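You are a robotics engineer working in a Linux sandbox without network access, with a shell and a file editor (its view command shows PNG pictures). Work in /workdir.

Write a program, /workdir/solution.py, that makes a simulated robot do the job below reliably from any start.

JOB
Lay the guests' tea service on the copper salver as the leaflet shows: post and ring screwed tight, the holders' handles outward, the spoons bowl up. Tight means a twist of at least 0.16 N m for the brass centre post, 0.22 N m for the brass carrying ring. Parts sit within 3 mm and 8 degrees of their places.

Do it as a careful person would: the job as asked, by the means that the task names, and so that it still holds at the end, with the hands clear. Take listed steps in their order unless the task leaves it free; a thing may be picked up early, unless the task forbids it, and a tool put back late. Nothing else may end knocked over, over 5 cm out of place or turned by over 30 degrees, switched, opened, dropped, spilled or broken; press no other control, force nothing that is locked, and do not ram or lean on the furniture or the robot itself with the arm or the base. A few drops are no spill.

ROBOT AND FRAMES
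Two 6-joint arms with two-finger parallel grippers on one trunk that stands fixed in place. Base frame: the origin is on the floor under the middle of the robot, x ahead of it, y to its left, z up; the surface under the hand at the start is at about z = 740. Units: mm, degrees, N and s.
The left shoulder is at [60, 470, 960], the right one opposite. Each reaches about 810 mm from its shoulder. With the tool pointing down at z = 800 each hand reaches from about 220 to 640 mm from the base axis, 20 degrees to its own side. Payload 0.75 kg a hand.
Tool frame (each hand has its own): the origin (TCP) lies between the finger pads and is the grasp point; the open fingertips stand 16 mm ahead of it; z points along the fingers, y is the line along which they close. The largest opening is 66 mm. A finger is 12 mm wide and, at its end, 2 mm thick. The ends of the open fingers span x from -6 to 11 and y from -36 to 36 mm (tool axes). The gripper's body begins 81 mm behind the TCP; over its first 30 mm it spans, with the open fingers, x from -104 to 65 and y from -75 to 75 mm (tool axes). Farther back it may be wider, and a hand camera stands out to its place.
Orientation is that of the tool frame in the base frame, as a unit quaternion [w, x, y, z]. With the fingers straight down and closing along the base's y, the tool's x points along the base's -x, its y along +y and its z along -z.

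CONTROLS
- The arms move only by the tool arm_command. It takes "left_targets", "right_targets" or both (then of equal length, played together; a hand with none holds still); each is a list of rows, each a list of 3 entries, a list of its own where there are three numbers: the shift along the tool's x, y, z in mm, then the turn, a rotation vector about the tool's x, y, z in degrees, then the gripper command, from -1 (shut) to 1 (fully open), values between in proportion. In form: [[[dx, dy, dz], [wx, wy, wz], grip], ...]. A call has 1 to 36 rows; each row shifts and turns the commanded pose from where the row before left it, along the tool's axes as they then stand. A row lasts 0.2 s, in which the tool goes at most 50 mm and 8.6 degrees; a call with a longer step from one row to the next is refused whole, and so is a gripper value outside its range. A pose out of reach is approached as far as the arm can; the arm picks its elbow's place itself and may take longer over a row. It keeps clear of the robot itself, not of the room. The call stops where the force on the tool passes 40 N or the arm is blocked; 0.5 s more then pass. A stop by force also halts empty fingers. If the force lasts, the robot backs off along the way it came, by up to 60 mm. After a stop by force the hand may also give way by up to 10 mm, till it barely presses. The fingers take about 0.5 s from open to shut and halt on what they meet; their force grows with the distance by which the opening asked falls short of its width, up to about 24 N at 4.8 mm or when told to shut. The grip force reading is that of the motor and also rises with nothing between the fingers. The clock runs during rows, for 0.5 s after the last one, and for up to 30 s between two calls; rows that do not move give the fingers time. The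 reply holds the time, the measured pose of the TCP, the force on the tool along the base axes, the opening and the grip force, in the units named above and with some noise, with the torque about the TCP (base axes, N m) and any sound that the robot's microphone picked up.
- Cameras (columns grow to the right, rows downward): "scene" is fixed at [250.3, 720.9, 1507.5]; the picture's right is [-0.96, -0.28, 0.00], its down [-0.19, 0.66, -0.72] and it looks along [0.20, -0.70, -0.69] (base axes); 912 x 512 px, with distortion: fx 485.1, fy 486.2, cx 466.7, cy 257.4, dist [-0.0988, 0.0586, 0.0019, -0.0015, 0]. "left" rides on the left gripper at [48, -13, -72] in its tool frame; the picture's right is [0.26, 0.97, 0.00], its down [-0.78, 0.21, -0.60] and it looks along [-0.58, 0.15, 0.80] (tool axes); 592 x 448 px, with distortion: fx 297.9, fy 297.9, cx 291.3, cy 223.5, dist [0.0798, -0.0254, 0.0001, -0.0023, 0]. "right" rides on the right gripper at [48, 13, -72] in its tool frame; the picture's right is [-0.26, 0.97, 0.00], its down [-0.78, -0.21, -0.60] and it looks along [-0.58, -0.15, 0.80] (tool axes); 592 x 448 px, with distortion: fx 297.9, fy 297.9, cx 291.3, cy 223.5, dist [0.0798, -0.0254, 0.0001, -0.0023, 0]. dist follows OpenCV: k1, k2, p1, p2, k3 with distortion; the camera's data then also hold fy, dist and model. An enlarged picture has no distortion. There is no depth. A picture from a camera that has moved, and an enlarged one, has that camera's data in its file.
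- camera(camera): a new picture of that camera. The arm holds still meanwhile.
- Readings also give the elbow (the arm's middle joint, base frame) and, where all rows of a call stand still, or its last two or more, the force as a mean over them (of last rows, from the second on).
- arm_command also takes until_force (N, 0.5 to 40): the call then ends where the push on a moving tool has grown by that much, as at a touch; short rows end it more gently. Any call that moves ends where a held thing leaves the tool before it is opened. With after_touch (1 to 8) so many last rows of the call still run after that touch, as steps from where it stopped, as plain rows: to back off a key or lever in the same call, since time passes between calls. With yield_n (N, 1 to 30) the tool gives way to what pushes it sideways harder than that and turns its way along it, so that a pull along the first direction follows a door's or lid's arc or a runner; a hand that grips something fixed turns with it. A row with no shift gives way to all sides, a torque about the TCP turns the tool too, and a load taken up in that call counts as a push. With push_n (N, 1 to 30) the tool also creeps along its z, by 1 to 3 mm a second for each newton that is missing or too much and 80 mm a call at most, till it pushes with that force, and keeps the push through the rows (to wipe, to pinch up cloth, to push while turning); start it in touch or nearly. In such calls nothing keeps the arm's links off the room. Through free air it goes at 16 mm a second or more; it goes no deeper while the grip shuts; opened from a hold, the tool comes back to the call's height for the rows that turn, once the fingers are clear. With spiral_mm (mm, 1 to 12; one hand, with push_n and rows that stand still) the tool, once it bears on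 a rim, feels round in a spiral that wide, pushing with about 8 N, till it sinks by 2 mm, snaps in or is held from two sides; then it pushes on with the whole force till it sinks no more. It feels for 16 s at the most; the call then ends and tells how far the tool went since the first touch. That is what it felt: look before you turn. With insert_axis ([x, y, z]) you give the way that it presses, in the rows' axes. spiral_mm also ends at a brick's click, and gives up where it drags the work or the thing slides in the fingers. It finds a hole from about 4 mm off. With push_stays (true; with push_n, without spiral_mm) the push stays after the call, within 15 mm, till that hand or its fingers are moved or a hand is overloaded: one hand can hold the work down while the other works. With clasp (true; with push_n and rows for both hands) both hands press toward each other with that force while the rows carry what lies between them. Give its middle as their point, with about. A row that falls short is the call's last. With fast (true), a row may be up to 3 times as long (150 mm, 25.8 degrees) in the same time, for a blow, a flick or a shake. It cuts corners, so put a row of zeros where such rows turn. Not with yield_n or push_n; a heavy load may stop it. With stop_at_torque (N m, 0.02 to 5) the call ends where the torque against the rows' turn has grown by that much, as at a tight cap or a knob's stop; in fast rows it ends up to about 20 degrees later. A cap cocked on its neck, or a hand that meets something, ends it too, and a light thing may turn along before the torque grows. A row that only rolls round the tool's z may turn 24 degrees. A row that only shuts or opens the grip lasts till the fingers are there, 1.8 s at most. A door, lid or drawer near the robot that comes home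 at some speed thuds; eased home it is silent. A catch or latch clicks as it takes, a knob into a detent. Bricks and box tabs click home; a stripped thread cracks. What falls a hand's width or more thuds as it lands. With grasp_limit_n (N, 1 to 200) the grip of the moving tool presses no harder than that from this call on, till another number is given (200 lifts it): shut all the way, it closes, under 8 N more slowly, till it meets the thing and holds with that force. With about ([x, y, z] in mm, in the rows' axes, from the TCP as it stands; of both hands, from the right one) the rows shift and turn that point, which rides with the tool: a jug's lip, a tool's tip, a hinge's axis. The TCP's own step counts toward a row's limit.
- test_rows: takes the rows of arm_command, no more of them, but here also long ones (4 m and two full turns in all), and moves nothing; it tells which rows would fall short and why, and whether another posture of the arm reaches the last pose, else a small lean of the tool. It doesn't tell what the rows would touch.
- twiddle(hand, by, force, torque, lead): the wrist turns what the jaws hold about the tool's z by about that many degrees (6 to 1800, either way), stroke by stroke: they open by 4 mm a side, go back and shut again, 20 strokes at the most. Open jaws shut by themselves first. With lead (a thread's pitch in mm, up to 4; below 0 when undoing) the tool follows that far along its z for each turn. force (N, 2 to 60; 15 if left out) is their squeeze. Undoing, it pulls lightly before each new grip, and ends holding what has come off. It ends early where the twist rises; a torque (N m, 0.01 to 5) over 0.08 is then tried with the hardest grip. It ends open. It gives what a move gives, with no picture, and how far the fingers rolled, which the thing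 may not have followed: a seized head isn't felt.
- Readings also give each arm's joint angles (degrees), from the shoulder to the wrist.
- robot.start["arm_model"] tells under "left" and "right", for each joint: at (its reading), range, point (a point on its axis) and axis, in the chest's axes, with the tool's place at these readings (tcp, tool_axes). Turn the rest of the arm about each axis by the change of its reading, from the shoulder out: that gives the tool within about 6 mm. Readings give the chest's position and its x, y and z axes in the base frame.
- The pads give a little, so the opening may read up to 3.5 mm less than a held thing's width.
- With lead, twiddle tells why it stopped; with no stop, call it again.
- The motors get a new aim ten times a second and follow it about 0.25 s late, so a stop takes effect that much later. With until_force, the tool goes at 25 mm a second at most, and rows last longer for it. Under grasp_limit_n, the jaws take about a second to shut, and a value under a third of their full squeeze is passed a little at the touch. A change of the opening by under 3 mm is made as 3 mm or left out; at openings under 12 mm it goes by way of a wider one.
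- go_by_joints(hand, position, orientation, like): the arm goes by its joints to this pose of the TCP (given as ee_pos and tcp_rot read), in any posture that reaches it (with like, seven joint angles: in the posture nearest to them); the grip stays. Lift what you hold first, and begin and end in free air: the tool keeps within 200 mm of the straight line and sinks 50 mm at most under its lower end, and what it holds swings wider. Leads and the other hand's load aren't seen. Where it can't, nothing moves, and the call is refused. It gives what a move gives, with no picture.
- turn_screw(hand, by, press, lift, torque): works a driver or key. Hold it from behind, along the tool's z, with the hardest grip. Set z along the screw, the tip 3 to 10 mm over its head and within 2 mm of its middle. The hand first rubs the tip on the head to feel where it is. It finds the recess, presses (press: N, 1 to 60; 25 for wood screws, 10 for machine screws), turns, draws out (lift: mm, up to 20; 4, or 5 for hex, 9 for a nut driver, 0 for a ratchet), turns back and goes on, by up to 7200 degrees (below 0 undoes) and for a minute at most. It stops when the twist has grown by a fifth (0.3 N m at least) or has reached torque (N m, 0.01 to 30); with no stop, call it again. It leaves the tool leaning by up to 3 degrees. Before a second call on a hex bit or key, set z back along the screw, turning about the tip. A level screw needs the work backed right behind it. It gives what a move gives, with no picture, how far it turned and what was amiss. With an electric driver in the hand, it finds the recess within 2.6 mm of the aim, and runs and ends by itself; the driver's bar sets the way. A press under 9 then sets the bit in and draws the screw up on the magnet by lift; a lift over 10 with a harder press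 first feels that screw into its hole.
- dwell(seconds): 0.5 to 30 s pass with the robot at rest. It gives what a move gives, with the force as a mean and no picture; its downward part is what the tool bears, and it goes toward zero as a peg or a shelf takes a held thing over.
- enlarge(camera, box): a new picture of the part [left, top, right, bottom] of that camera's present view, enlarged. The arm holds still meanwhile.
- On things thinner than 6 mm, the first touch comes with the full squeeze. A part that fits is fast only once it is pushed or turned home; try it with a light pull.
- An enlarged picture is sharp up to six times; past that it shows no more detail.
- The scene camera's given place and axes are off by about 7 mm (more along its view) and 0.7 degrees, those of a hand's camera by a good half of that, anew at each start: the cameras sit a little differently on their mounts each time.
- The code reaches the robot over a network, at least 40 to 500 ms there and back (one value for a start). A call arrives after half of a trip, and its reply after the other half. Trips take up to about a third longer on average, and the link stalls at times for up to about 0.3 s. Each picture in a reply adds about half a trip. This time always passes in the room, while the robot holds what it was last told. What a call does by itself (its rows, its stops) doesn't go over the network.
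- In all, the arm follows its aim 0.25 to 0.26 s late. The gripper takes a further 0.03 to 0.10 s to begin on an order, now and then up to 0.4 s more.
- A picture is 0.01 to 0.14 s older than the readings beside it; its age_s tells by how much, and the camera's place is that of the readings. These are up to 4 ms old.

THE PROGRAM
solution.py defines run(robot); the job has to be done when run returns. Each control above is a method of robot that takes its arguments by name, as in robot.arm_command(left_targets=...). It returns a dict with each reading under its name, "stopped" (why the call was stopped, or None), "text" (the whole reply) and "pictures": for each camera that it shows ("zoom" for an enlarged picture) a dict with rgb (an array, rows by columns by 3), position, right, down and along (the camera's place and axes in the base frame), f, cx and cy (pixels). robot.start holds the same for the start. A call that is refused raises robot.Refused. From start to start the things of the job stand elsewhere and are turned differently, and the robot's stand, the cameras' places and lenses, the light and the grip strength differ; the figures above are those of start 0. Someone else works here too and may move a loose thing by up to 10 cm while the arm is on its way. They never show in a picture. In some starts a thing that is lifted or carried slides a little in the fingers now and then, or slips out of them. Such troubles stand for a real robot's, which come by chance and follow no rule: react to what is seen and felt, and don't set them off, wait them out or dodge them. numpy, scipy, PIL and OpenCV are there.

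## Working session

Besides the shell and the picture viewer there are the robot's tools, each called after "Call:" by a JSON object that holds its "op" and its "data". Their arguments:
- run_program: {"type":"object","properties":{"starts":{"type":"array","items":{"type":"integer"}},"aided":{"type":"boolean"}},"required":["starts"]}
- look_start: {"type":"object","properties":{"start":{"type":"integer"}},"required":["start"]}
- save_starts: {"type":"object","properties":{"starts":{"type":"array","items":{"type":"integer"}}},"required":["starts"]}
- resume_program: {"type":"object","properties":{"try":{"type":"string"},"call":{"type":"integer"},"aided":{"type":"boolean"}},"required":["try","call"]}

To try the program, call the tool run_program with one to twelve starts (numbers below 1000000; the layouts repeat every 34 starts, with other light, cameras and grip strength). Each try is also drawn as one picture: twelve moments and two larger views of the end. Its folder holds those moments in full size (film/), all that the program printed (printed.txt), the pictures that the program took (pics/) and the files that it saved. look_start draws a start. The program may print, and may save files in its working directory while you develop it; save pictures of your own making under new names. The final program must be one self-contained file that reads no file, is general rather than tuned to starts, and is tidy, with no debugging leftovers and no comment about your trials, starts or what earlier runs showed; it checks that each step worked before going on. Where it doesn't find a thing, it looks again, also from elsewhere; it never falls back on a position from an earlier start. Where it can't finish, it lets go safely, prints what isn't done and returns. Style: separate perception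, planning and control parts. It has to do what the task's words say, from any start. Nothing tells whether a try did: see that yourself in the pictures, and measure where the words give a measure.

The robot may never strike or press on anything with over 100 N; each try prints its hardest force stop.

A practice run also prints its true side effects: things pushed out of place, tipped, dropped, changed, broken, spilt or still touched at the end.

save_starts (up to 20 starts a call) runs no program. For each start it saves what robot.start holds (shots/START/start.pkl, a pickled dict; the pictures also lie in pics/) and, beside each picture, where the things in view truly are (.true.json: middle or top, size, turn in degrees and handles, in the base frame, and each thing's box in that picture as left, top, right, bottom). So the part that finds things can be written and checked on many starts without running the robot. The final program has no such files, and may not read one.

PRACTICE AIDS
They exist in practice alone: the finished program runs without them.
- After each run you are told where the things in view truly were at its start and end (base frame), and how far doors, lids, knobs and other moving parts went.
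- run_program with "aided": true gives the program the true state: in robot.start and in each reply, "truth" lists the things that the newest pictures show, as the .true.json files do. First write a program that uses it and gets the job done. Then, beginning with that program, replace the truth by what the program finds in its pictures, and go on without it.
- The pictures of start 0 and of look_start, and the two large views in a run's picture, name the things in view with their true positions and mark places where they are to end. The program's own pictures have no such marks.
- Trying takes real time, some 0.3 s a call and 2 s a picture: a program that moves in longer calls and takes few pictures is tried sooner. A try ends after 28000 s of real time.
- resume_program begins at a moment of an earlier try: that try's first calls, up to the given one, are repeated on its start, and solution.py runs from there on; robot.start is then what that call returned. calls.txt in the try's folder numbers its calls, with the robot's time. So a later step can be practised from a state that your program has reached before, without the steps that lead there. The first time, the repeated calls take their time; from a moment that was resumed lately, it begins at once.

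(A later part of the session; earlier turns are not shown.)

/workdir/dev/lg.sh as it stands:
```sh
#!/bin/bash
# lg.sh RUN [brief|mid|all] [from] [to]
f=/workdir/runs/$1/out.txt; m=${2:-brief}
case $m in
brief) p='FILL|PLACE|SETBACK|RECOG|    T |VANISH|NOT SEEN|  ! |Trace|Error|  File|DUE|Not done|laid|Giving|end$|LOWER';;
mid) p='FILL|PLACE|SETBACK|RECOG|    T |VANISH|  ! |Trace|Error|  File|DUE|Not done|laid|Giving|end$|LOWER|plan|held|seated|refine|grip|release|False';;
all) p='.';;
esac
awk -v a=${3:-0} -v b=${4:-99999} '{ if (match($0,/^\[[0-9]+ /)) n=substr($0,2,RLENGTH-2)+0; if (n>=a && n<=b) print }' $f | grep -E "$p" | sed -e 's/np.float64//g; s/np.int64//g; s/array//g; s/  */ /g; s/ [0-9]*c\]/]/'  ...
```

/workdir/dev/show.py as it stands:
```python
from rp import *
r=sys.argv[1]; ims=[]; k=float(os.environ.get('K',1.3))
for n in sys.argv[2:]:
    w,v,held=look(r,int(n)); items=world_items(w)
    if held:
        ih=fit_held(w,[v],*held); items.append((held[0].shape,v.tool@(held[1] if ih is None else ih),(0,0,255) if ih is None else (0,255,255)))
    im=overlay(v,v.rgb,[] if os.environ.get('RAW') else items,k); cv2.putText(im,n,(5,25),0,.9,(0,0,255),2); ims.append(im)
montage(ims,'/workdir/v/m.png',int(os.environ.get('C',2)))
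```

```bash
cd /workdir && W=200 dev/lg.sh 034_start51 all 680 760 | grep -v "settle\|locate.*True" | head -70
```

```text
[681 1199s] grip 29.0 gap 28.6 0.1
[682 1201s] slide 70.0 err [-0.58 -0.59 2.65] [0.15 0.24 0.06] F [-1.1, -2.5, -1.0]
[683 1202s] grip 40 gap 39.6 0.1
[684 1202s] seated lid [382.9 39.3 848.6] t0.2 y-75 moved [ 0.1 -0.5 1. ] sup 0.86 pre 1.3 [136.]
[684 1202s] PLACE lid 3 off [ 0.6 1. -0.6] tilt 0.2 yaw 16
[684 1202s] checkpoint 684
[684 1202s] FILL lid 0
[684 1202s] plan ('lid', '[ 224.6 -227.2 749.6] t25.7 y0', 'right', (0.9), None)
[684 1202s] grip ((23), 'w', (13), ([ 219.52, -227.28, 783. ]), ([-0.49, -0. , -0.87]))
[687 1214s] refine lid [ 221.8 -226.8 748.6] t23.2 y-0 moved [-2.6 0.4 -1. ] sup 0.94 pre 1.43 [159.]
[687 1214s] grip ((22), 'w', (13), ([ 217.61, -226.68, 782.84]), ([-0.45, -0. , -0.89]))
[688 1217s] slide 70.0 err [0.59 0.91 0.22] [-0.34 -0.06 0.24] F [-0.1, -0.2, -0.4]
[689 1219s] slide 70.0 err [-0.47 0.18 0.27] [ 0.12 -0.04 -0.03] F [0.9, 0.1, -0.5]
[690 1219s] refine lid [ 221.7 -227. 749.6] t23.3 y-0 moved [-0.1 -0.2 1. ] sup 0.89 pre 1.36 [147.]
[691 1221s] slide 22.0 err [-0.1 -0.18 -0.27] [-0.01 -0. -0.22] F [-0.3, -2.2, -0.6]
[692 1223s] grip 0 gap 11.5 32.7
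[693 1224s] slide 70.0 err [-0.47 0.54 -1.44] [ 0.06 0.02 -0.1 ] F [1.8, 1.8, -2.3]
[694 1224s] held lid change [ 0.9 -0. -1.4 -0. -0.7 -0.2] foot [-18.7 0.1 26.9] dfoot [ 0.6 0.1 -1.6] [ 221.3 -226.7 761.9] t23.9 y90 sup 0.79 pre 1.16 [121.] gap 11.5
[694 1224s] release (0, '[463. 118.7 849.2] t0.0 y-16', ([ 0.21, 0.75, -0.63]))
[695 1228s] ! arm_command stopped in row 6 (right hand): the held thing left the tool; the commanded pose is now the measured one ['stopped in row 6 (right hand): the held thing left the tool; the com
[695 1228s] SETBACK the right arm was stopped: stopped in row 6 (right hand): the held thing left the tool; the commanded pose is now the measured one
Setback: the right arm was stopped: stopped in row 6 (right hand): the held thing left the tool; the commanded pose is now the measured one.
[697 1230s] slide 70.0 err [ 0.05 -0.99 -0.26] [-0.09 0.19 0.04] F [-0.8, -1.0, -1.0]
[698 1232s] grip 40 gap 40.1 0.0
[704 1246s] seated lid [463.1 118.3 849.2] t0.0 y-1 moved [0. 0. 0.] sup 0.0 pre 0.0 [0. 0. 0.]
[704 1246s] seated lid [384.2 199.4 849.2] t0.0 y89 moved [0. 0. 0.] sup 0.0 pre 0.0 [0. 0. 0.]
[704 1246s] seated lid [303. 120.4 848.1] t0.3 y179 moved [-0.1 -0.1 -1.1] sup 0.49 pre 0.24 [0. 4. 0.]
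[704 1246s] refine lid [ 179.8 -227.5 742.8] t6.9 y-0 moved [-1.7 -0.7 2.8] sup 0.4 pre 0.59 [ 89. 101. 108.]
[704 1246s] refine lid [ 192.9 -229. 766.4] t131.0 y-91 moved [ 1.6 0.3 -0.2] sup 0.53 pre 1.02 [132. 140. 169.]
[704 1246s] refine lid [ 193. -229.1 766.4] t131.0 y-96 moved [-4.6 -3.2 -0.2] sup 0.54 pre 1.02 [133. 140. 166.]
[704 1246s] refine lid [ 186.7 -228.8 766.8] t131.0 y14 moved [0.3 0.4 0.2] sup 0.35 pre 0.46 [144. 132. 191.]
[704 1246s] RECOGNISE [-205.58 -426.82] [ -45.58 -266.82] 0.88 True 3 views; missing [] 
 T lid [ 179. -229. 754.] t131 None
[704 1246s] checkpoint 704
[704 1246s] FILL lid 0
[704 1246s] plan ('lid', '[ 346.2 -199.2 752. ] t0.2 y-0', 'right', (1.0), None)
[704 1246s] grip ((22), 'w', (13), ([ 341.5 , -190.83, 785.17]), ([ 0.38, -0.66, -0.64]))
[707 1255s] refine lid [ 347.2 -199. 751.9] t0.4 y-0 moved [ 1. 0.1 -0.1] sup 0.86 pre 1.36 [160.]
[707 1255s] grip ((22), 'w', (13), ([ 342.6 , -190.74, 785.09]), ([ 0.38, -0.66, -0.65]))
[708 1258s] slide 70.0 err [ 0.68 -0.72 -0.13] [-0.35 -0.19 0.25] F [0.5, 0.3, 0.2]
[709 1259s] slide 70.0 err [ 1.39 -0.46 1.14] [-0.13 -0.09 0.24] F [-0.5, -1.3, -0.3]
[710 1259s] refine lid [ 347.1 -198.8 752.2] t0.4 y-0 moved [-0.1 0.2 0.2] sup 0.82 pre 1.3 [143.]
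[712 1264s] slide 22.0 err [ 0.85 -0.93 1.24] [0.05 0.22 0.03] F [0.0, 0.6, 0.8]
[716 1270s] grip 0 gap 11.5 33.1
[717 1271s] slide 70.0 err [0.06 0.03 0.49] [ 0.15 0.17 -0.23] F [0.7, 2.9, -1.7]
[718 1271s] held lid change [ 1.1 -0.1 -1.4 0.2 -0.2 -0.7] foot [-19. -0.2 27.9] dfoot [ 1. 0. -1.5] [ 347.6 -197.7 766.3] t0.9 y-149 sup 0.88 pre 1.28 [119.] gap 11.5
[718 1271s] release (0, '[463.3 118.3 849.2] t0.0 y-16', ([ 0.21, 0.74, -0.63]))
[723 1288s] held lid change [-0.6 -0. 1.1 0.1 0.4 -0.2] foot [-19.5 -0.2 29.2] dfoot [-0.5 -0. 1.3] [460.9 119.9 867.2] t0.7 y-15 sup 0.81 pre 1.18 [116.] gap 11.5
[723 1288s] release (0, '[463.9 120.2 849.2] t0.0 y-16', ([ 0.21, 0.74, -0.64]))
[725 1292s] dip err [-0.43 -1.67 -6.91] F [-4.8, -5.8, 1.8]
[726 1294s] slide 22.0 err [ 0.45 -0.6 0.68] [ 0.07 -0.07 -0.04] F [-3.8, -6.8, 2.5]
[726 1294s] LOWER short -1.8
[728 1296s] grip 29.0 gap 28.6 0.0
[729 1298s] slide 70.0 err [ 1.1 -1.59 -1.47] [-0.23 0.05 0.23] F [5.5, 4.9, -0.1]
[730 1300s] grip 40 gap 39.6 0.1
[731 1300s] seated lid [464.6 119.6 847.4] t0.6 y-16 moved [-0.3 0.2 -0.4] sup 0.87 pre 1.28 [161.]
[731 1300s] PLACE lid 0 off [ 0.6 -0. -1.8] tilt 0.6 yaw -15
[731 1300s] checkpoint 731
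[731 1300s] FILL lid 2
[731 1300s] plan ('lid', '[ 495.9 -292. 740. ] t0.2 y-0', 'right', (0.3), None)
[731 1300s] grip ((17), 'w', (13), ([ 491.09, -287.15, 776.8 ]), ([ 0.3 , -0.3 , -0.91]))
[735 1315s] refine lid [ 495.8 -291.9 740.2] t0.3 y-0 moved [-0.2 0. 0.2] sup 0.94 pre 1.42 [132.]
[735 1315s] grip ((17), 'w', (13), ([ 490.89, -286.86, 776.96]), ([ 0.3, -0.3, -0.9]))
[736 1318s] slide 70.0 err [-0.51 0.62 1.61] [-0.18 0.12 0.02] F [-0.3, -0.1, 0.5]
[737 1320s] slide 70.0 err [-0.77 0.03 -0.56] [-0.09 0.02 -0.23] F [1.9, 0.0, -2.2]
[738 1320s] locate right False mat [381.23 119.14 -0.32 2.9 1.54 -0.32] trim [0. 0. 0. 0. 0. 0.] tool [ 485. -281. 793.]
[738 1320s] refine lid [ 497. -292.3 740.9] t0.4 y0 moved [ 1.2 -0.4 0.7] sup 0.94 pre 1.42 [131.]
[740 1324s] slide 22.0 err [ 0.18 -0.6 0.33] [-0.09 0.03 0.03] F [-1.3, -0.9, -0.8]
[741 1325s] grip 0 gap 11.5 32.6
[742 1326s] slide 70.0 err [-0.05 0.38 -1.57] [ 0.11 -0.16 -0.28] F [1.0, 1.1, -0.6]
```

```bash
cd /workdir/dev && W=200 ./lg.sh 034_start51 all 695 704 | grep "locate"; K=1.2 C=3 python3 show.py 034_start51 687 694 700 702 704; grep -n "" ../runs/034_start51/calls.txt | sed -n 693,704p | head -0; grep -A1 "695 1228" ../runs/034_start51/out.txt | head -2 | cut -c1-700
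```

```text
[700 1235s] locate right True mat [381.11 118.87 -0.33 1.92 0.7 -0.43] trim [-0.5 0.94 0.69 -0.04 0. -0.17] tool [ 282. -240. 940.]
[702 1240s] locate right True mat [381.09 118.86 -0.33 2.03 0.52 -0.42] trim [ 0.04 -0. -0.48 -0.04 -0.07 -0.02] tool [ 206. -276. 907.]
[704 1246s] locate right True mat [381.07 118.85 -0.33 2.03 0.52 -0.42] trim [ 0.21 0.14 0.18 -0.03 0.02 0.03] tool [ 275. -170. 893.]
[695 1228s 98c]   ! arm_command stopped in row 6 (right hand): the held thing left the tool; the commanded pose is now the measured one ['stopped in row 6 (right hand): the held thing left the tool; the commanded pose is now the measured one']
[695 1228s 98c] SETBACK the right arm was stopped: stopped in row 6 (right hand): the held thing left the tool; the commanded pose is now the measured one
```

View /workdir/v/m.png

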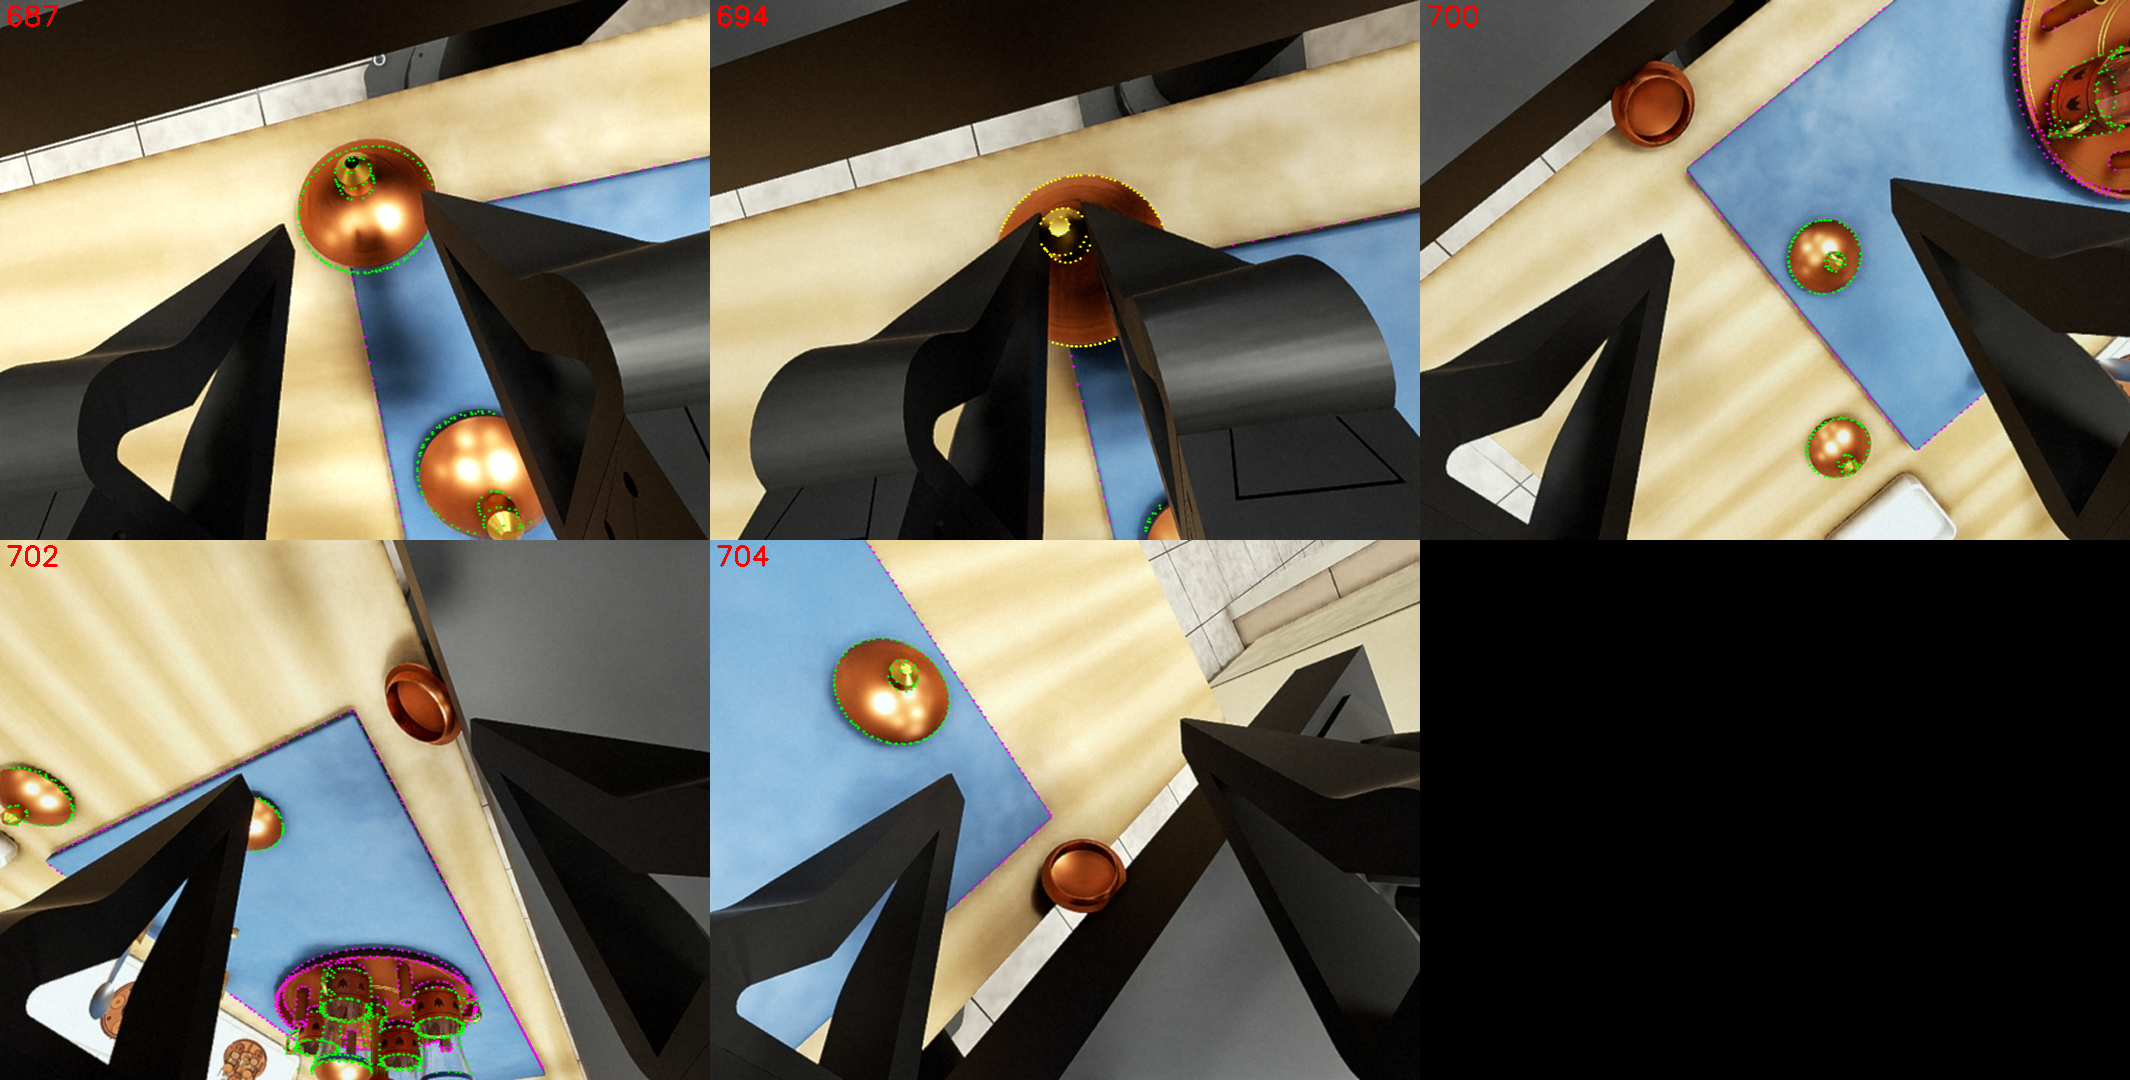

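```bash
cd /workdir && for f in runs/0[23]*/out.txt; do awk -v f=$f '/FILL/{k=$(NF-1)} /SETBACK.*held thing left/{print f,$1,k,$12,$13; w=1} w&&/    T /{print "      ",$0; w=0} /FILL/{w=0}' $f; done | cut -c1-140
```

```text
runs/027_start0/out.txt [241 post row 1
           T post [495.  64. 827.] t0 0
runs/027_start15/out.txt [303 post row 4
           T post [604. 156. 826.] t0 0
runs/027_start2/out.txt [208 dish row 5
           T dish [255. -79. 769.] t0 None
runs/027_start2/out.txt [272 ring row 3
           T ring [377. -84. 778.] t0 None
runs/027_start2/out.txt [786 holder row 6
           T holder [465. 118. 777.] t1 0
runs/027_start23/out.txt [369 post row 1
runs/032_start40/out.txt [1028 lid row 5
           T lid [ 609. -271.  757.] t3 None
runs/032_start41/out.txt [225 dish row 6
           T dish [278. -63. 766.] t24 None
runs/032_start44/out.txt [792 lid row 11
           T lid [ 478. -165.  770.] t0 None
runs/034_start48/out.txt [788 lid row 3
           T lid [ 314. -248.  763.] t16 None
runs/034_start48/out.txt [913 lid row 4
           T lid [363. -79. 770.] t0 None
runs/034_start49/out.txt [290 ring row 6
           T ring [534.   9. 759.] t99 None
runs/034_start50/out.txt [944 spoon row 3
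           T spoon [455. 104. 808.] t6 3
runs/034_start51/out.txt [695 lid row 6
           T lid [ 179. -229.  754.] t131 None
```

```bash
cd /workdir && cat src/d_planning.py
```

```text
# ======================================================================================================================
# Planning
# ======================================================================================================================

JOINT_LOW = np.array([-130, -95, 24, -110, 9, -166]) * DEG
JOINT_HIGH = np.array([130, 69, 166, 110, 121, 166]) * DEG
JOINT_EASE = np.array([10, 6, 22, 50, 23, 20]) * DEG       # nearer than this to a limit, a posture is less welcome
LONGEST_SPAN, EASY_SPAN = 600.0, 592.0                      # from the shoulder to the wrist
EASY_EFFORT, MOST_EFFORT = 10.2, 11.9                       # N m; between these the shoulder lifts only slowly
CARRY_HEIGHT = 852.0                                        # over all loose things but the post, wherever they may be
HOVER = 12.0                                                # over the rim that a thing is put into
RELAY_COST = 4.0                                            # of setting a thing down and taking it anew
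CLOSE_COST = 8.0                                            # of a pose that leaves next to no room


def strain(joints):
    """A cost that grows towards the limits of the joints; infinite beyond them."""
    room = np.minimum(joints - JOINT_LOW, JOINT_HIGH - joints)
    return np.where(np.all(room > 0, -1), np.sum(np.maximum(1 - room / JOINT_EASE, 0) ** 2, -1), np.inf)


def within_reach(hand, tools, point=np.zeros(3), span=LONGEST_SPAN):
    """The tool pose(s), leaned about a point of the tool as far as the arm's length demands, and those leans."""
    pivot = carry(tools, point)
    to_wrist, to_shoulder = wrist_of(tools) - pivot, SHOULDER[hand] - pivot
    a, b = norm(to_wrist), norm(to_shoulder)
    lean = np.maximum(np.arccos(np.clip(np.sum(to_wrist * to_shoulder, -1) / (a * b), -1, 1))
                      - np.arccos(np.clip((a * a + b * b - span ** 2) / (2 * a * b), -1, 1)), 0)
    return turned_about(pivot, unit(np.cross(to_wrist, to_shoulder)) * lean[..., None]) @ tools, lean


def between(start, end, count):
    """Poses along the straight way from one pose to another, both included."""
    share = np.linspace(0, 1, count)[:, None]
    poses = start @ to_pose(share * to_step(inverse(start) @ end))
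    poses[:, :3, 3] = start[:3, 3] + share * (end[:3, 3] - start[:3, 3])
    return poses


class Clutter:
    """All that the arm has to keep clear of: a height map grown by several margins, and the column on the salver.

    The column's dish overhangs, so it is kept as a table of distances by radius and height instead. `close` is the
    cost of going very close to things.
    """

    STEP, LOW, SIZE = 2.5, np.array([0.0, -700.0]), np.array([400, 640])
    MARGINS = (0, 2.5, 5, 7.5, 10, 15)

    def __init__(self, world, without=None, unseen=0.0, close=CLOSE_COST):
        self.finger_costs = np.array([np.inf, close, 2, 0.8, 0.3, 0.1, 0])          # by the number of margins that are kept
        self.body_costs = np.array([np.inf, np.inf, close, 3, 1.2, 0.4, 0])
        mat, salver = world.calibration.mat(), world.calibration.salver()
        column = [thing for thing in world.others(without) if thing.place is not None and thing.kind in (POST, DISH, RING)]
        self.axis, free = salver[:3, 3].astype(np.float32), np.ones((64, 220), np.uint8)
        for thing in column:
            free[self.column_cells(carry(thing.pose, thing.kind.fine_skin))] = 0
        self.column = cv2.distanceTransform(free, cv2.DIST_L2, 5)
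        cells = np.column_stack(grid(*(low + self.STEP * np.arange(size) for low, size in zip(self.LOW, self.SIZE)), [0]))
        tops = np.maximum(self.surroundings(world, cells), unseen)
        points = np.vstack([carry(salver, SALVER_SKIN), carry(mat, MAT_SKIN)] + [
            carry(thing.pose, thing.kind.skin) for thing in world.others(without) if thing not in column])
        np.maximum.at(tops, self.cells(points), points[:, 2])
        tops, ground = (layer.reshape(self.SIZE).astype(np.float32) for layer in (tops, world.level(cells)))
        self.maps = []
        for margin in self.MARGINS:
            disc = cv2.getStructuringElement(cv2.MORPH_ELLIPSE, (2 * int(margin / self.STEP) + 1,) * 2)
            self.maps.append(np.maximum(cv2.dilate(tops, disc) + margin, cv2.dilate(ground, disc) + 0.4 * margin - 1.2).ravel())

    @staticmethod
    def surroundings(world, cells):
        """The heights of the robot's own stand, of the leaflet, and of what else may stand behind the mat."""
        back = inverse(world.calibration.mat())
        x, y, _ = carry(back, cells).T
        beside = [points[:, 1].min() - 12 for points in (carry(back @ thing.pose, thing.kind.hull) for thing in world.things)
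                  if points[:, 0].max() > LEAFLET_FOOT and points[:, 1].min() > 100]
        leaflet = (x > LEAFLET_FOOT) & (y > LEAFLET_SPAN[0]) & (y < min(beside + [LEAFLET_SPAN[1]]))
        return np.max([np.where(leaflet, np.minimum(TABLE_Z + 2.5 * (x - LEAFLET_FOOT), 1020), 0),
                       np.where((x > LEAFLET_FOOT - 15) & (y <= LEAFLET_SPAN[0] - 100), TABLE_Z + 50, 0),
                       np.where(cells[:, 0] < 178, 838, 0)]
                      + [np.where(norm(cells[:, :2] - shoulder[:2]) < 95, 1030, 0) for shoulder in SHOULDER.values()], 0)

    def keep_off(self, hand, joints, distance):
        """Adds an arm, with all that lies under it and so far about it."""
        frames, taken = joint_frames(hand, joints), np.zeros(self.SIZE, np.uint8)
        corners = np.array([(frames[i][1::-1, 3] - self.LOW[::-1]) / self.STEP for i in (2, 3, 6)], np.int32)
        cv2.polylines(taken, [corners], False, 1, int(2 * distance / self.STEP))
        self.maps = [np.where(taken.ravel(), np.float32(np.inf), heights) for heights in self.maps]
        return self

    def cells(self, points):
        i, j = (np.clip((points[..., axis] - np.float32(self.LOW[axis])) * np.float32(1 / self.STEP) + np.float32(0.5),
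                        0, int(self.SIZE[axis]) - 1).astype(np.int32) for axis in (X, Y))
        return i * int(self.SIZE[1]) + j

    def column_cells(self, points):
        x, y, z = (points[..., axis] - self.axis[axis] for axis in (X, Y, Z))
        return np.minimum(np.sqrt(x * x + y * y) + 0.5, 63).astype(np.int32), np.clip(z + 0.5, 0, 219).astype(np.int32)

    def margins_kept(self, points, sag=0.0):
        """For each set of points, how many of the margins all of them keep."""
        cells, heights = self.cells(points), points[..., 2] - np.float32(sag)
        kept, live = np.full(len(points), len(self.maps)), np.arange(len(points))
        for heightmap in self.maps[::-1]:
            live = live[np.any(heights[live] < heightmap[cells[live]], 1)]
            kept[live] -= 1
        gap = self.column[self.column_cells(points[kept > 0])].min(1, initial=99)
        kept[kept > 0] = np.minimum(kept[kept > 0], np.searchsorted(self.MARGINS, gap - 1))
        return kept

    def room(self, hand, joints, openings, load=np.zeros((0, 3)), stride=1):
        """The margins that the fingers and their load keep, and those that the rest of the arm keeps."""
        frames = joint_frames(hand, joints)
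        tools = frames[-1].astype(np.float32)
        finger, kept = FINGER_SKIN[::stride].astype(np.float32), []
        for side in (1, -1):
            moved = tools @ shift(y=side * np.broadcast_to(openings, len(tools)) / 2).astype(np.float32)
            kept.append(self.margins_kept(carry(moved, finger * np.float32([1, side, 1]))))
        kept.append(self.margins_kept(carry(tools, load.astype(np.float32))))
        body = np.concatenate([carry(tools, BODY_SKIN[hand][::stride].astype(np.float32)),
                               carry(frames[3].astype(np.float32), FOREARM_SKIN[::stride].astype(np.float32))], 1)
        return np.min(kept, 0), self.margins_kept(body, 3.0)

    def cost(self, hand, joints, openings):
        costs = np.zeros(len(joints))
        for stride in (13, 1):
            live = np.isfinite(costs)
            fingers, body = self.room(hand, joints[live], openings[live], stride=stride)
            costs[live] = self.finger_costs[fingers] + self.body_costs[body]
        return costs


class Grasp:
    """One or many ways to hold a thing: the tool's pose in the thing's frame, and what goes with it.

    The fingers come from `back` behind it with that `opening`, pass the thing's side for the last `depth` of the way,
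    and close to the `width`. `mass` is that of the thing.
    """

    def __init__(self, *fields):
        self.fields = [np.asarray(field) for field in fields]
        self.pose, self.width, self.opening, self.back, self.depth, self.cost, self.mass = self.fields

    def __getitem__(self, index):
        return Grasp(*(field[index] for field in self.fields))

    def shifted_to(self, pose):
        return Grasp(pose, *self.fields[1:])

    @property
    def runout(self):
        """How far the thing is from turning true when the wrist rolls; infinite for a hoop that is held edge to edge."""
        point, along = self.pose[..., :3, 3], self.pose[..., :3, 2]
        return np.where(self.width < 30, norm(point[..., :2] + 4 * along[..., :2]) + 60 * (np.pi - tilt_of(self.pose)), np.inf)

    @property
    def coaxial(self):
        return self.runout < 2


def touches(kind, pose, opening, margin):
    """Whether the gripper at a pose in the thing's frame comes within the margin of the thing."""
    points = carry(inverse(pose), kind.skin).astype(np.float32)
    near = on_finger(points[(np.abs(points[:, 0]) < 32) & (points[:, 2] < FINGERTIP + 3)], opening)
    return (FINGER.contains(near[near[:, 1] > -3], margin).any()
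            or any(body.contains(points[points[:, 2] < -62], 6).any() for body in GRIPPER_BODY.values()))


@functools.cache
def grasps_of(kind):
    """The grasps in which only the pads touch a thing of the kind; for a round one, those with one heading."""
    pitches = np.r_[np.arange(-60, 61, 5), 68, 76, np.arange(90, 271, 18), -76, -68] * DEG
    rows = []
    for site in kind.sites:
        opening = site.opening
        nearby = kind.fine_skin[norm(kind.fine_skin - site.point) < opening / 2 + 35]
        for heading, pitch in itertools.product(site.headings, pitches):
            poses = (shift(*site.point) @ turn(Z, heading - np.pi / 2) @ shift(np.arange(-6, 7, 2) if site.slack else [0])
                     @ turn(Y, np.pi + pitch) @ shift(-site.aside, 0, site.depth - FINGERTIP))
            (width, middle), pose = min(((pinch(carry(inverse(pose), nearby), opening), pose) for pose in poses),
                                        key=lambda option: option[0][0])
            pose = pose @ shift(y=middle * (site.slack > 0))
            if width < site.width + site.slack + 0.5 and not any(touches(kind, pose @ shift(z=-gap), opening, 1.5) for gap in (0, 25)):
                back = max(40, FINGERTIP + 15 - carry(inverse(pose), kind.hull)[:, 2].min())
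                cost = site.hold + site.swivel * abs(wrap(pitch))
                rows.append((pose, max(width, site.width), opening, back, site.depth + 8, cost, kind.mass))
    return Grasp(*zip(*rows))


def handling_costs(clutter, hand, poses, grasps, depth):
    """The cost of taking a thing from each of the poses, or of leaving it there, with each of the grasps.

    `depth` is how far the thing has to move straight up or down there.
    """
    tools = poses[:, None] @ grasps.pose
    costs = np.where(tools[..., 2, 2] < -0.15, 0.3 * (1 + tools[..., 2, 2]) + 2 * np.abs(tools[..., 2, 1]), np.inf)
    live = np.nonzero(np.isfinite(costs))
    joints = joints_for(hand, within_reach(hand, tools[live])[0])
    efforts = effort(hand, joints, grasps.mass[live[1]])
    costs[live] += strain(joints) + np.where(efforts < MOST_EFFORT, 2 * np.maximum(efforts - EASY_EFFORT, 0), np.inf)
    for share_back, rise, most_lean in ((0, 0, 2), (0, depth, 3), (0, depth + HOVER, 5), (0.5, 0, 4), (1, 0, 8)):
        live = np.nonzero(np.isfinite(costs))
        for part in np.array_split(np.arange(len(live[0])), len(live[0]) // 500 + 1):
            index = live[0][part], live[1][part]
            station, lean = within_reach(hand, shift(z=rise) @ tools[index] @ shift(z=-share_back * grasps.back[index[1]]))
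            joints = joints_for(hand, station)
            cost = np.where(lean < most_lean * DEG, 0.2 * strain(joints) + lean / (most_lean * DEG), np.inf)
            fine = np.isfinite(cost)
            if (rise != depth or not rise) and fine.any():
                cost[fine] += (0.4 if share_back or rise else 1) * clutter.cost(hand, joints[fine], grasps.opening[index[1]][fine])
            costs[index] += cost
    return costs


class Place:
    """Where a thing may be put: its pose, the turns about its axis that will do, with their costs, and its depth.

    A thing with a `foot` of some radius may be let go slightly tipped, and then settles by itself. On a thread,
    `skew_cost` is that of a grasp that won't do for screwing.
    """

    def __init__(self, pose, depth=0.0, spins=(0.0,), spin_costs=0.0, name=None, skew_cost=0.0, foot=0.0):
        self.pose, self.depth, self.name, self.skew_cost, self.foot = pose, depth, name, skew_cost, foot
        self.poses, self.pose_costs = pose @ turn(Z, spins), np.broadcast_to(spin_costs, len(spins))

    def allow_tipping(self):
        tips = shift(z=self.foot * np.sin(TIP)) @ turn(Z, circle(6)) @ turn(X, TIP) @ turn(Z, -circle(6))
        self.poses = np.vstack([self.poses, *(self.pose @ tips[:, None] @ inverse(self.pose) @ self.poses)])
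        self.pose_costs, self.foot = np.concatenate([self.pose_costs] + 6 * [self.pose_costs + 1.0]), 0.0

    def costs(self, clutter, hand, grasps):
        costs = handling_costs(clutter, hand, self.poses, grasps, self.depth) + self.pose_costs[:, None]
        return costs + np.where(grasps.coaxial, 0, self.skew_cost)


TIP = 5 * DEG
FEET = {HOLDER: 20.0, GLASS: 17.5, LID: 29.0}
ANY_SPIN = circle(24)
DEPTHS = {POST: 10.0, DISH: 44.0, RING: 10.0, HOLDER: 7.0, GLASS: 22.0, LID: 6.0, SPOON: 40.0}


def places_for(world, kind):
    """The places of a kind on the salver, from the hardest to reach to the easiest.

    A thing that goes into another one is aimed halfway between its true place and the other's mouth.
    """
    poses, below = world.calibration.salver() @ LAYOUT[kind], {GLASS: HOLDER, LID: GLASS}.get(kind)
    for thing in world.of_kind(below):
        if thing.place is not None:
            poses[thing.place, :2, 3] = (poses[thing.place, :2, 3] + carry(thing.pose, below.height * UP)[:2]) / 2
    spins = np.zeros(1) if kind is HOLDER else circle(24 if kind.period else 48)
    spin_costs = 0.8 * np.abs(wrap(spins - SPOON_SPIN, np.pi)) * (kind is SPOON)
    places = [Place(pose, DEPTHS[kind], spins, spin_costs, name, 2.5 * (kind in TIGHT), FEET.get(kind, 0.0))
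              for name, pose in enumerate(poses)]
    shoulders = [SHOULDER["right"]] if kind is SPOON else SHOULDER.values()
    return sorted(places, key=lambda place: -min(norm(place.pose[:2, 3] - shoulder[:2]) for shoulder in shoulders))
< truncated lines 259-268 >
        spins = np.arange(-75, 91, 15) * DEG
        return Place(thing.pose, DEPTHS[kind], spins, 1.5 * spins ** 2)
    return Place(thing.pose, DEPTHS[kind] * on_salver(world, thing), (0.0,) if kind.period else ANY_SPIN,
                 skew_cost=0 if thing.place is None else np.inf)


def free_spots(world, thing, radius):
    """Spots on the mat with so much room about them, apart from the thing; those first that both hands reach."""
    mat, salver = world.calibration.mat(), world.calibration.salver()
    others = np.vstack([carry(other.pose, other.kind.hull) for other in world.others(thing)] + [carry(mat, MAT_SKIN)])
    spots = carry(mat, np.column_stack(grid(*(np.arange(low + radius + 4, high - radius - 4, 12)
                                              for low, high in MAT_EXTENT.T), [0])))
    free = np.minimum(cKDTree(others[:, :2]).query(spots[:, :2])[0], norm(spots[:, :2] - salver[:2, 3]) - SALVER_RADIUS)
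    farthest = np.max([norm(spots[:, :2] - shoulder[:2]) for shoulder in SHOULDER.values()], 0)
    order = np.argsort(farthest - 3 * np.minimum(free - radius, 45))
    chosen = []
    for spot in spots[order[free[order] > radius + 10]]:
        if len(chosen) < 12 and all(norm(spot - other) > 50 for other in chosen):
            chosen.append(spot)
    return np.reshape(chosen, (-1, 3))


def stopovers(world, thing, lean=0):
    """Free places where the thing may be set down with that lean, to be taken anew."""
    kind = thing.kind
    if lean:
        spots = free_spots(world, thing, kind.shape.radius)[:4]
        return [Place(pose, 0.0, (0.0,) if kind.period else ANY_SPIN)
                for pose in stood(kind, rest_turns(kind, lean)[::5], spots, spots[:, 2]).reshape(-1, 4, 4)]
    if kind is SPOON:
        return [Place(pose, DEPTHS[kind], ANY_SPIN) for pose in world.empty_sockets()]
    return [Place(shift(*spot), 0.0, circle(12) if kind.period else ANY_SPIN)
            for spot in free_spots(world, thing, norm(kind.hull[:, :2]).max())]


def last_resorts(world, thing, pose):
    """The place that a held thing came from, and free places where it may be left with the lean that it has at the pose."""
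    spots, turns = free_spots(world, thing, thing.kind.shape.radius), turn(Z, circle(8)) @ shift(*-pose[:3, 3]) @ pose
    return [origin_of(world, thing)] + [Place(pose) for pose in stood(thing.kind, turns, spots, spots[:, 2]).reshape(-1, 4, 4)]


class Transfer:
    """A plan to take a thing with one hand and put it down; `via` is the place, if that isn't yet its own."""

    def __init__(self, cost, thing=None, hand=None, via=None, grasp_costs=None, tipping=False):
        self.cost, self.thing, self.hand, self.via, self.grasp_costs = cost, thing, hand, via, grasp_costs
        self.tipping, self.grasp = tipping, None

    def misgivings(self):
        """The costs that a failure with the chosen grasp adds to all grasps, most to those like it."""
        if self.grasp is None:
            return 1.0
        steps = to_step(inverse(self.grasp.pose) @ grasps_of(self.thing.kind).pose)
        return 0.3 + 1.2 * np.exp(-norm(steps[:, :3]) / 15 - norm(steps[:, 3:]) / (25 * DEG))


def plan_transfer(world, things, place, penalties, close):
    """The best way to bring one of the things to the place, or at least nearer to it; None if there is none.

    `penalties` maps a thing and a hand to the cost of each grasp that earlier failures add; `close` is as for Clutter.
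    """
    kind = things[0].kind
    grasps, clutters = grasps_of(kind), {thing: Clutter(world, thing, close=close) for thing in things}
    taking = {(thing, hand): origin_of(world, thing).costs(clutters[thing], hand, grasps).min(0) + grasps.cost
              + penalties.get((thing, hand), 0) for thing in things for hand in SIDE}
    ease = {thing: min(taking[thing, hand].min() for hand in SIDE) for thing in things}
    things = sorted((thing for thing in things if np.isfinite(ease[thing])), key=ease.get)
    if not things:
        return None
    if kind is SPOON:
        # A spoon in a tube bars the way to the stands behind it, so the awkward ones go first.
        things = [max(things, key=ease.get)]
    clutter = clutters[things[0]] if len(things) == 1 else Clutter(world, close=close)
    leaving = {hand: place.costs(clutter, hand, grasps).min(0) for hand in SIDE}
    tipping = place.foot and min((costs + grasps.cost).min() for costs in leaving.values()) > 2.5
    if tipping:
        place.allow_tipping()
        leaving = {hand: place.costs(clutter, hand, grasps).min(0) for hand in SIDE}
    best = min((Transfer((taking[thing, hand] + leaving[hand]).min(), thing, hand, None, leaving[hand], tipping)
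                for thing in things for hand in SIDE), key=lambda plan: plan.cost)
    for thing in things:
        if ease[thing] + RELAY_COST > best.cost or thing.place is not None:
            break
        for via in stopovers(world, thing):
            there = {hand: via.costs(clutters[thing], hand, grasps) for hand in SIDE}
            if not kind.period:
                there = {hand: costs.min(0, keepdims=True) for hand, costs in there.items()}
            onward = np.min([(there[hand] + leaving[hand] + grasps.cost).min(1) for hand in SIDE], 0)
            for hand in SIDE:
                totals = (there[hand] + taking[thing, hand]).min(1) + onward + RELAY_COST
                if totals.min() < best.cost:
                    spin = totals.argmin()
                    stop = Place(via.poses[spin], via.depth) if kind.period else via
                    best = Transfer(totals.min(), thing, hand, stop, there[hand][spin])
            if best.cost < 2 * RELAY_COST:
                return best
    if np.isfinite(best.cost):
        return best
    return plan_righting(world, things, taking, clutters) if things[0].place is None else None


def plan_righting(world, things, taking, clutters):
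    """A transfer that leaves one of the things upright, or else lying so that it can be set upright; or None."""
    best, grasps = Transfer(np.inf), grasps_of(things[0].kind)
    from_the_top = np.where(tilt_of(grasps.pose) > 117 * DEG, grasps.cost, np.inf)
    for thing in things:
        for lean in (lean for lean in thing.kind.rests if lean * DEG < tilt_of(thing.pose) + 10 * DEG and lean < 110):
            for via in stopovers(world, thing, lean):
                if norm(via.pose[:2, 3] - thing.pose[:2, 3]) < 30 and not lean or best.cost < lean / 10:
                    continue
                there = {hand: via.costs(clutters[thing], hand, grasps).min(0) for hand in SIDE}
                onward = min((costs + from_the_top).min() for costs in there.values()) + lean / 10
                best = min([best] + [Transfer((there[hand] + taking[thing, hand]).min() + onward, thing, hand, via, there[hand])
                                     for hand in SIDE], key=lambda plan: plan.cost)
    return best if np.isfinite(best.cost) else None


def plan_grip(world, plan, penalty, near=None):
    """The grasp for a transfer and the tool's pose for it, if need be near a given one; None if there is none."""
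    origin, grasps = origin_of(world, plan.thing), grasps_of(plan.thing.kind)
    costs = origin.costs(Clutter(world, plan.thing), plan.hand, grasps) + grasps.cost + plan.grasp_costs + penalty
    tools = origin.poses[:, None] @ grasps.pose
    if near is not None:
        costs += 4 * norm(to_step(inverse(near) @ tools)[..., 3:]) + 0.02 * norm(tools[..., :3, 3] - near[:3, 3])
    spin, index = np.unravel_index(costs.argmin(), costs.shape)
    return (index, tools[spin, index]) if np.isfinite(costs.min()) else None


def plan_release(clutter, hand, grasp, places, near=None):
    """The first of the places that a held thing can be put in, and its pose there; None if there is none."""
    for place in places:
        costs = place.costs(clutter, hand, grasp[None])[:, 0]
        if near is not None:
            costs += 4 * norm(to_step(inverse(near) @ place.poses @ grasp.pose)[..., 3:])
        if np.isfinite(costs.min()):
            return place, place.poses[costs.argmin()]
    return None


def rising(hand, joints, lift):
    """The joint angles along a straight lift; the tool leans where the arm would be too short."""
    start = tool_pose(hand, joints)
    span = np.linspace(max(norm(wrist_of(start) - SHOULDER[hand]), EASY_SPAN), EASY_SPAN, 12)
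    tools = within_reach(hand, shift(*np.linspace(np.zeros(3), lift, 12).T) @ start, span=span)[0]
    way = np.unwrap(np.vstack([joints, joints_for(hand, tools)[1:]]), axis=0)
    way = way[:np.argmax(np.r_[np.isnan(way).any(1), True])]
    return np.clip(way, np.minimum(JOINT_LOW, joints), np.maximum(JOINT_HIGH, joints))


def plan_route(clutter, hand, start, goal, opening, load=np.zeros((0, 3)), lowest=CARRY_HEIGHT):
    """Legs of joint angles from start to goal: up, across and down, as low as is free; None if no height is."""
    def kept(leg):
        return np.minimum(*clutter.room(hand, leg, opening, load))

    def way_up(joints, height):
        tool = tool_pose(hand, joints)
        rise = max(0, height - carry(tool, np.vstack([[0, opening / 2, FINGERTIP], [0, -opening / 2, FINGERTIP], load]))[:, 2].min())
        drifts = np.zeros(2), 0.3 * unit(tool[:2, 3] - clutter.axis[:2]), -0.6 * tool[:2, 2]
        ways = [rising(hand, joints, rise * np.r_[drift, 1]) for drift in drifts]
        way, margins = max(((way, kept(way)) for way in ways), key=lambda option: (option[1].min(), option[1].mean()))
        return way if margins.min() >= min(margins[0], 4) else None

    for height in np.arange(lowest, 1130, 22) if np.isfinite(goal).all() else ():
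        up, down = way_up(start, height), way_up(goal, height)
        if up is not None and down is not None:
            across = np.linspace(up[-1], down[-1], int(np.abs(down[-1] - up[-1]).max() / (1.5 * DEG)) + 3)
            if kept(across).min() == len(clutter.MARGINS):
                return [up, across, down[::-1]]
    return None


SIGHT_SPAN, SIGHT_CELLS = np.array([0.88, 0.66]), 41        # the tangents of half the cameras' angles of view


@functools.cache
def sight_of(hand):
    """Which directions of a hand's camera the open fingers leave free."""
    rays = np.column_stack(grid(*(np.linspace(-span, span, SIGHT_CELLS) for span in SIGHT_SPAN), [1]))
    hidden = fingers_hide(carry(CAMERA_MOUNT[hand], 300 * rays), CAMERA_MOUNT[hand][:3, 3], FULL_OPENING, 5)
    return np.pad(~hidden.reshape(SIGHT_CELLS, SIGHT_CELLS)[1:-1, 1:-1], 1)


def coverage(hand, cameras, spots):
    """How well, from 0 to 1, a camera at each of the poses shows what stands at each of the spots."""
    shown = 1
    for height in (0, 45):
        ahead = carry(inverse(cameras), spots + height * UP)
        slant = ahead[..., :2] / np.maximum(ahead[..., 2:], 1) / SIGHT_SPAN
        index = np.round((np.clip(slant, -1, 1) + 1) * (SIGHT_CELLS - 1) / 2).astype(int)
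        shown = shown * sight_of(hand)[index[..., 0], index[..., 1]]
    distance = norm(spots - cameras[..., None, :3, 3])
    steepness = (cameras[..., None, 2, 3] - spots[:, 2]) / distance
    return shown * np.clip((450 - distance) / 170, 0, 1) * np.clip((steepness - 0.45) / 0.25, 0, 1)


def viewpoints(clutter, hand, targets, slants, distances):
    """Random poses of a hand's camera from which it looks at the targets, with their postures; only those that are free."""
    azimuth, spin, slant, distance = RANDOM.uniform(*np.array([(0, 2 * np.pi), (0, 2 * np.pi), slants, distances]).T,
                                                    (len(targets), 4)).T
    cameras = (shift(*targets.T) @ turn(Z, azimuth) @ turn(Y, np.pi + slant) @ turn(Z, spin) @ shift(z=-distance)
               @ turn(X, -20 * DEG))
    postures = joints_for(hand, cameras @ inverse(CAMERA_MOUNT[hand]))
    live = np.flatnonzero(strain(postures) < 0.5)[:600]
    live = live[np.minimum(*clutter.room(hand, postures[live], FULL_OPENING)) == len(clutter.MARGINS)]
    return cameras[live], postures[live]


def plan_look(clutter, hand, joints, spots, needs, earlier):
    """The posture whose picture does most for the spots' needs, and its gain.

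    It keeps away from the places of the earlier views' cameras.
    """
    targets = spots[RANDOM.choice(len(spots), 5000, p=needs / needs.sum())]
    cameras, postures = viewpoints(clutter, hand, targets, (0, 0.8), (220, 340))
    if not len(cameras):
        return None, 0.0
    gains = coverage(hand, cameras, spots) @ needs
    merits = gains * (1 - 0.05 * np.abs(postures - joints).max(1))
    for view in earlier:
        merits *= np.clip(norm(cameras[:, :3, 3] - view.camera[:3, 3]) / 120, 0.3, 1)
    return postures[merits.argmax()], gains[merits.argmax()]


def plan_watch(world, clutter, hand, joints, pose, across):
    """The postures from which a hand's camera best shows the handle of a spoon at a pose, looking along `across`."""
    handle = carry(pose, np.linspace(0, 50, 8)[:, None] * UP)
    cameras, postures = viewpoints(clutter, hand, np.tile(handle[0], (10000, 1)), (0.6, 1.05), (260, 460))
    rays = cameras[:, :3, 3] - handle[0]
    merits = np.abs(rays @ across) / norm(rays) ** 2 * (1 - 0.1 * np.abs(postures - joints).max(1))
    tried = np.argsort(-merits)[::4]
    for i in tried:
        merits[i] *= 1.1 - np.any([shape.hides(carry(inverse(at), handle), carry(inverse(at), cameras[i, :3, 3]))
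                                   for shape, at in world.bodies()], 0).mean()
    return postures[tried[np.argsort(-merits[tried])[:6]]]


PULL, PULL_OPENING = 38.0, 40.0
EASY_DISTANCE = 556.0       # from a shoulder to where its hand works upright over the post


def plan_pull(world):
    """How to slide the salver nearer by one of its tubes: the hand, the tool's pose and the shift; None if needless."""
    salver = world.calibration.salver()
    hand, other = sorted(SIDE, key=lambda hand: norm((salver[:3, 3] - SHOULDER[hand])[:2]))
    if norm((salver[:3, 3] - SHOULDER[hand])[:2]) < EASY_DISTANCE or norm((salver - world.calibration.mat())[:2, 3]) > 11:
        return None
    pulls = carry(turn(Z, circle(36)), [PULL, 0, 0])
    ends = (salver[:3, 3] + pulls)[:, :2]
    room = cKDTree(np.vstack([carry(thing.pose, thing.kind.hull)[:, :2] for thing in world.things])).query(ends)[0]
    pull = pulls[np.argmin(norm(ends - SHOULDER[hand][:2]) + 0.35 * norm(ends - SHOULDER[other][:2])
                           + 10 * np.maximum(SALVER_RADIUS + 12 - room, 0))]
    tube = max(salver @ TUBES, key=lambda tube: tube[:3, 3] @ pull)
    tools = tube @ turn(Z, circle(12)) @ turn(Y, np.pi) @ shift(-3, 0, -29)
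    joints = joints_for(hand, tools)
    tools, joints = tools[np.isfinite(strain(joints))], joints[np.isfinite(strain(joints))]
    costs = strain(joints) + Clutter(world).cost(hand, joints, np.full(len(joints), PULL_OPENING))
    return (hand, tools[costs.argmin()], pull) if np.isfinite(costs).any() else None
```

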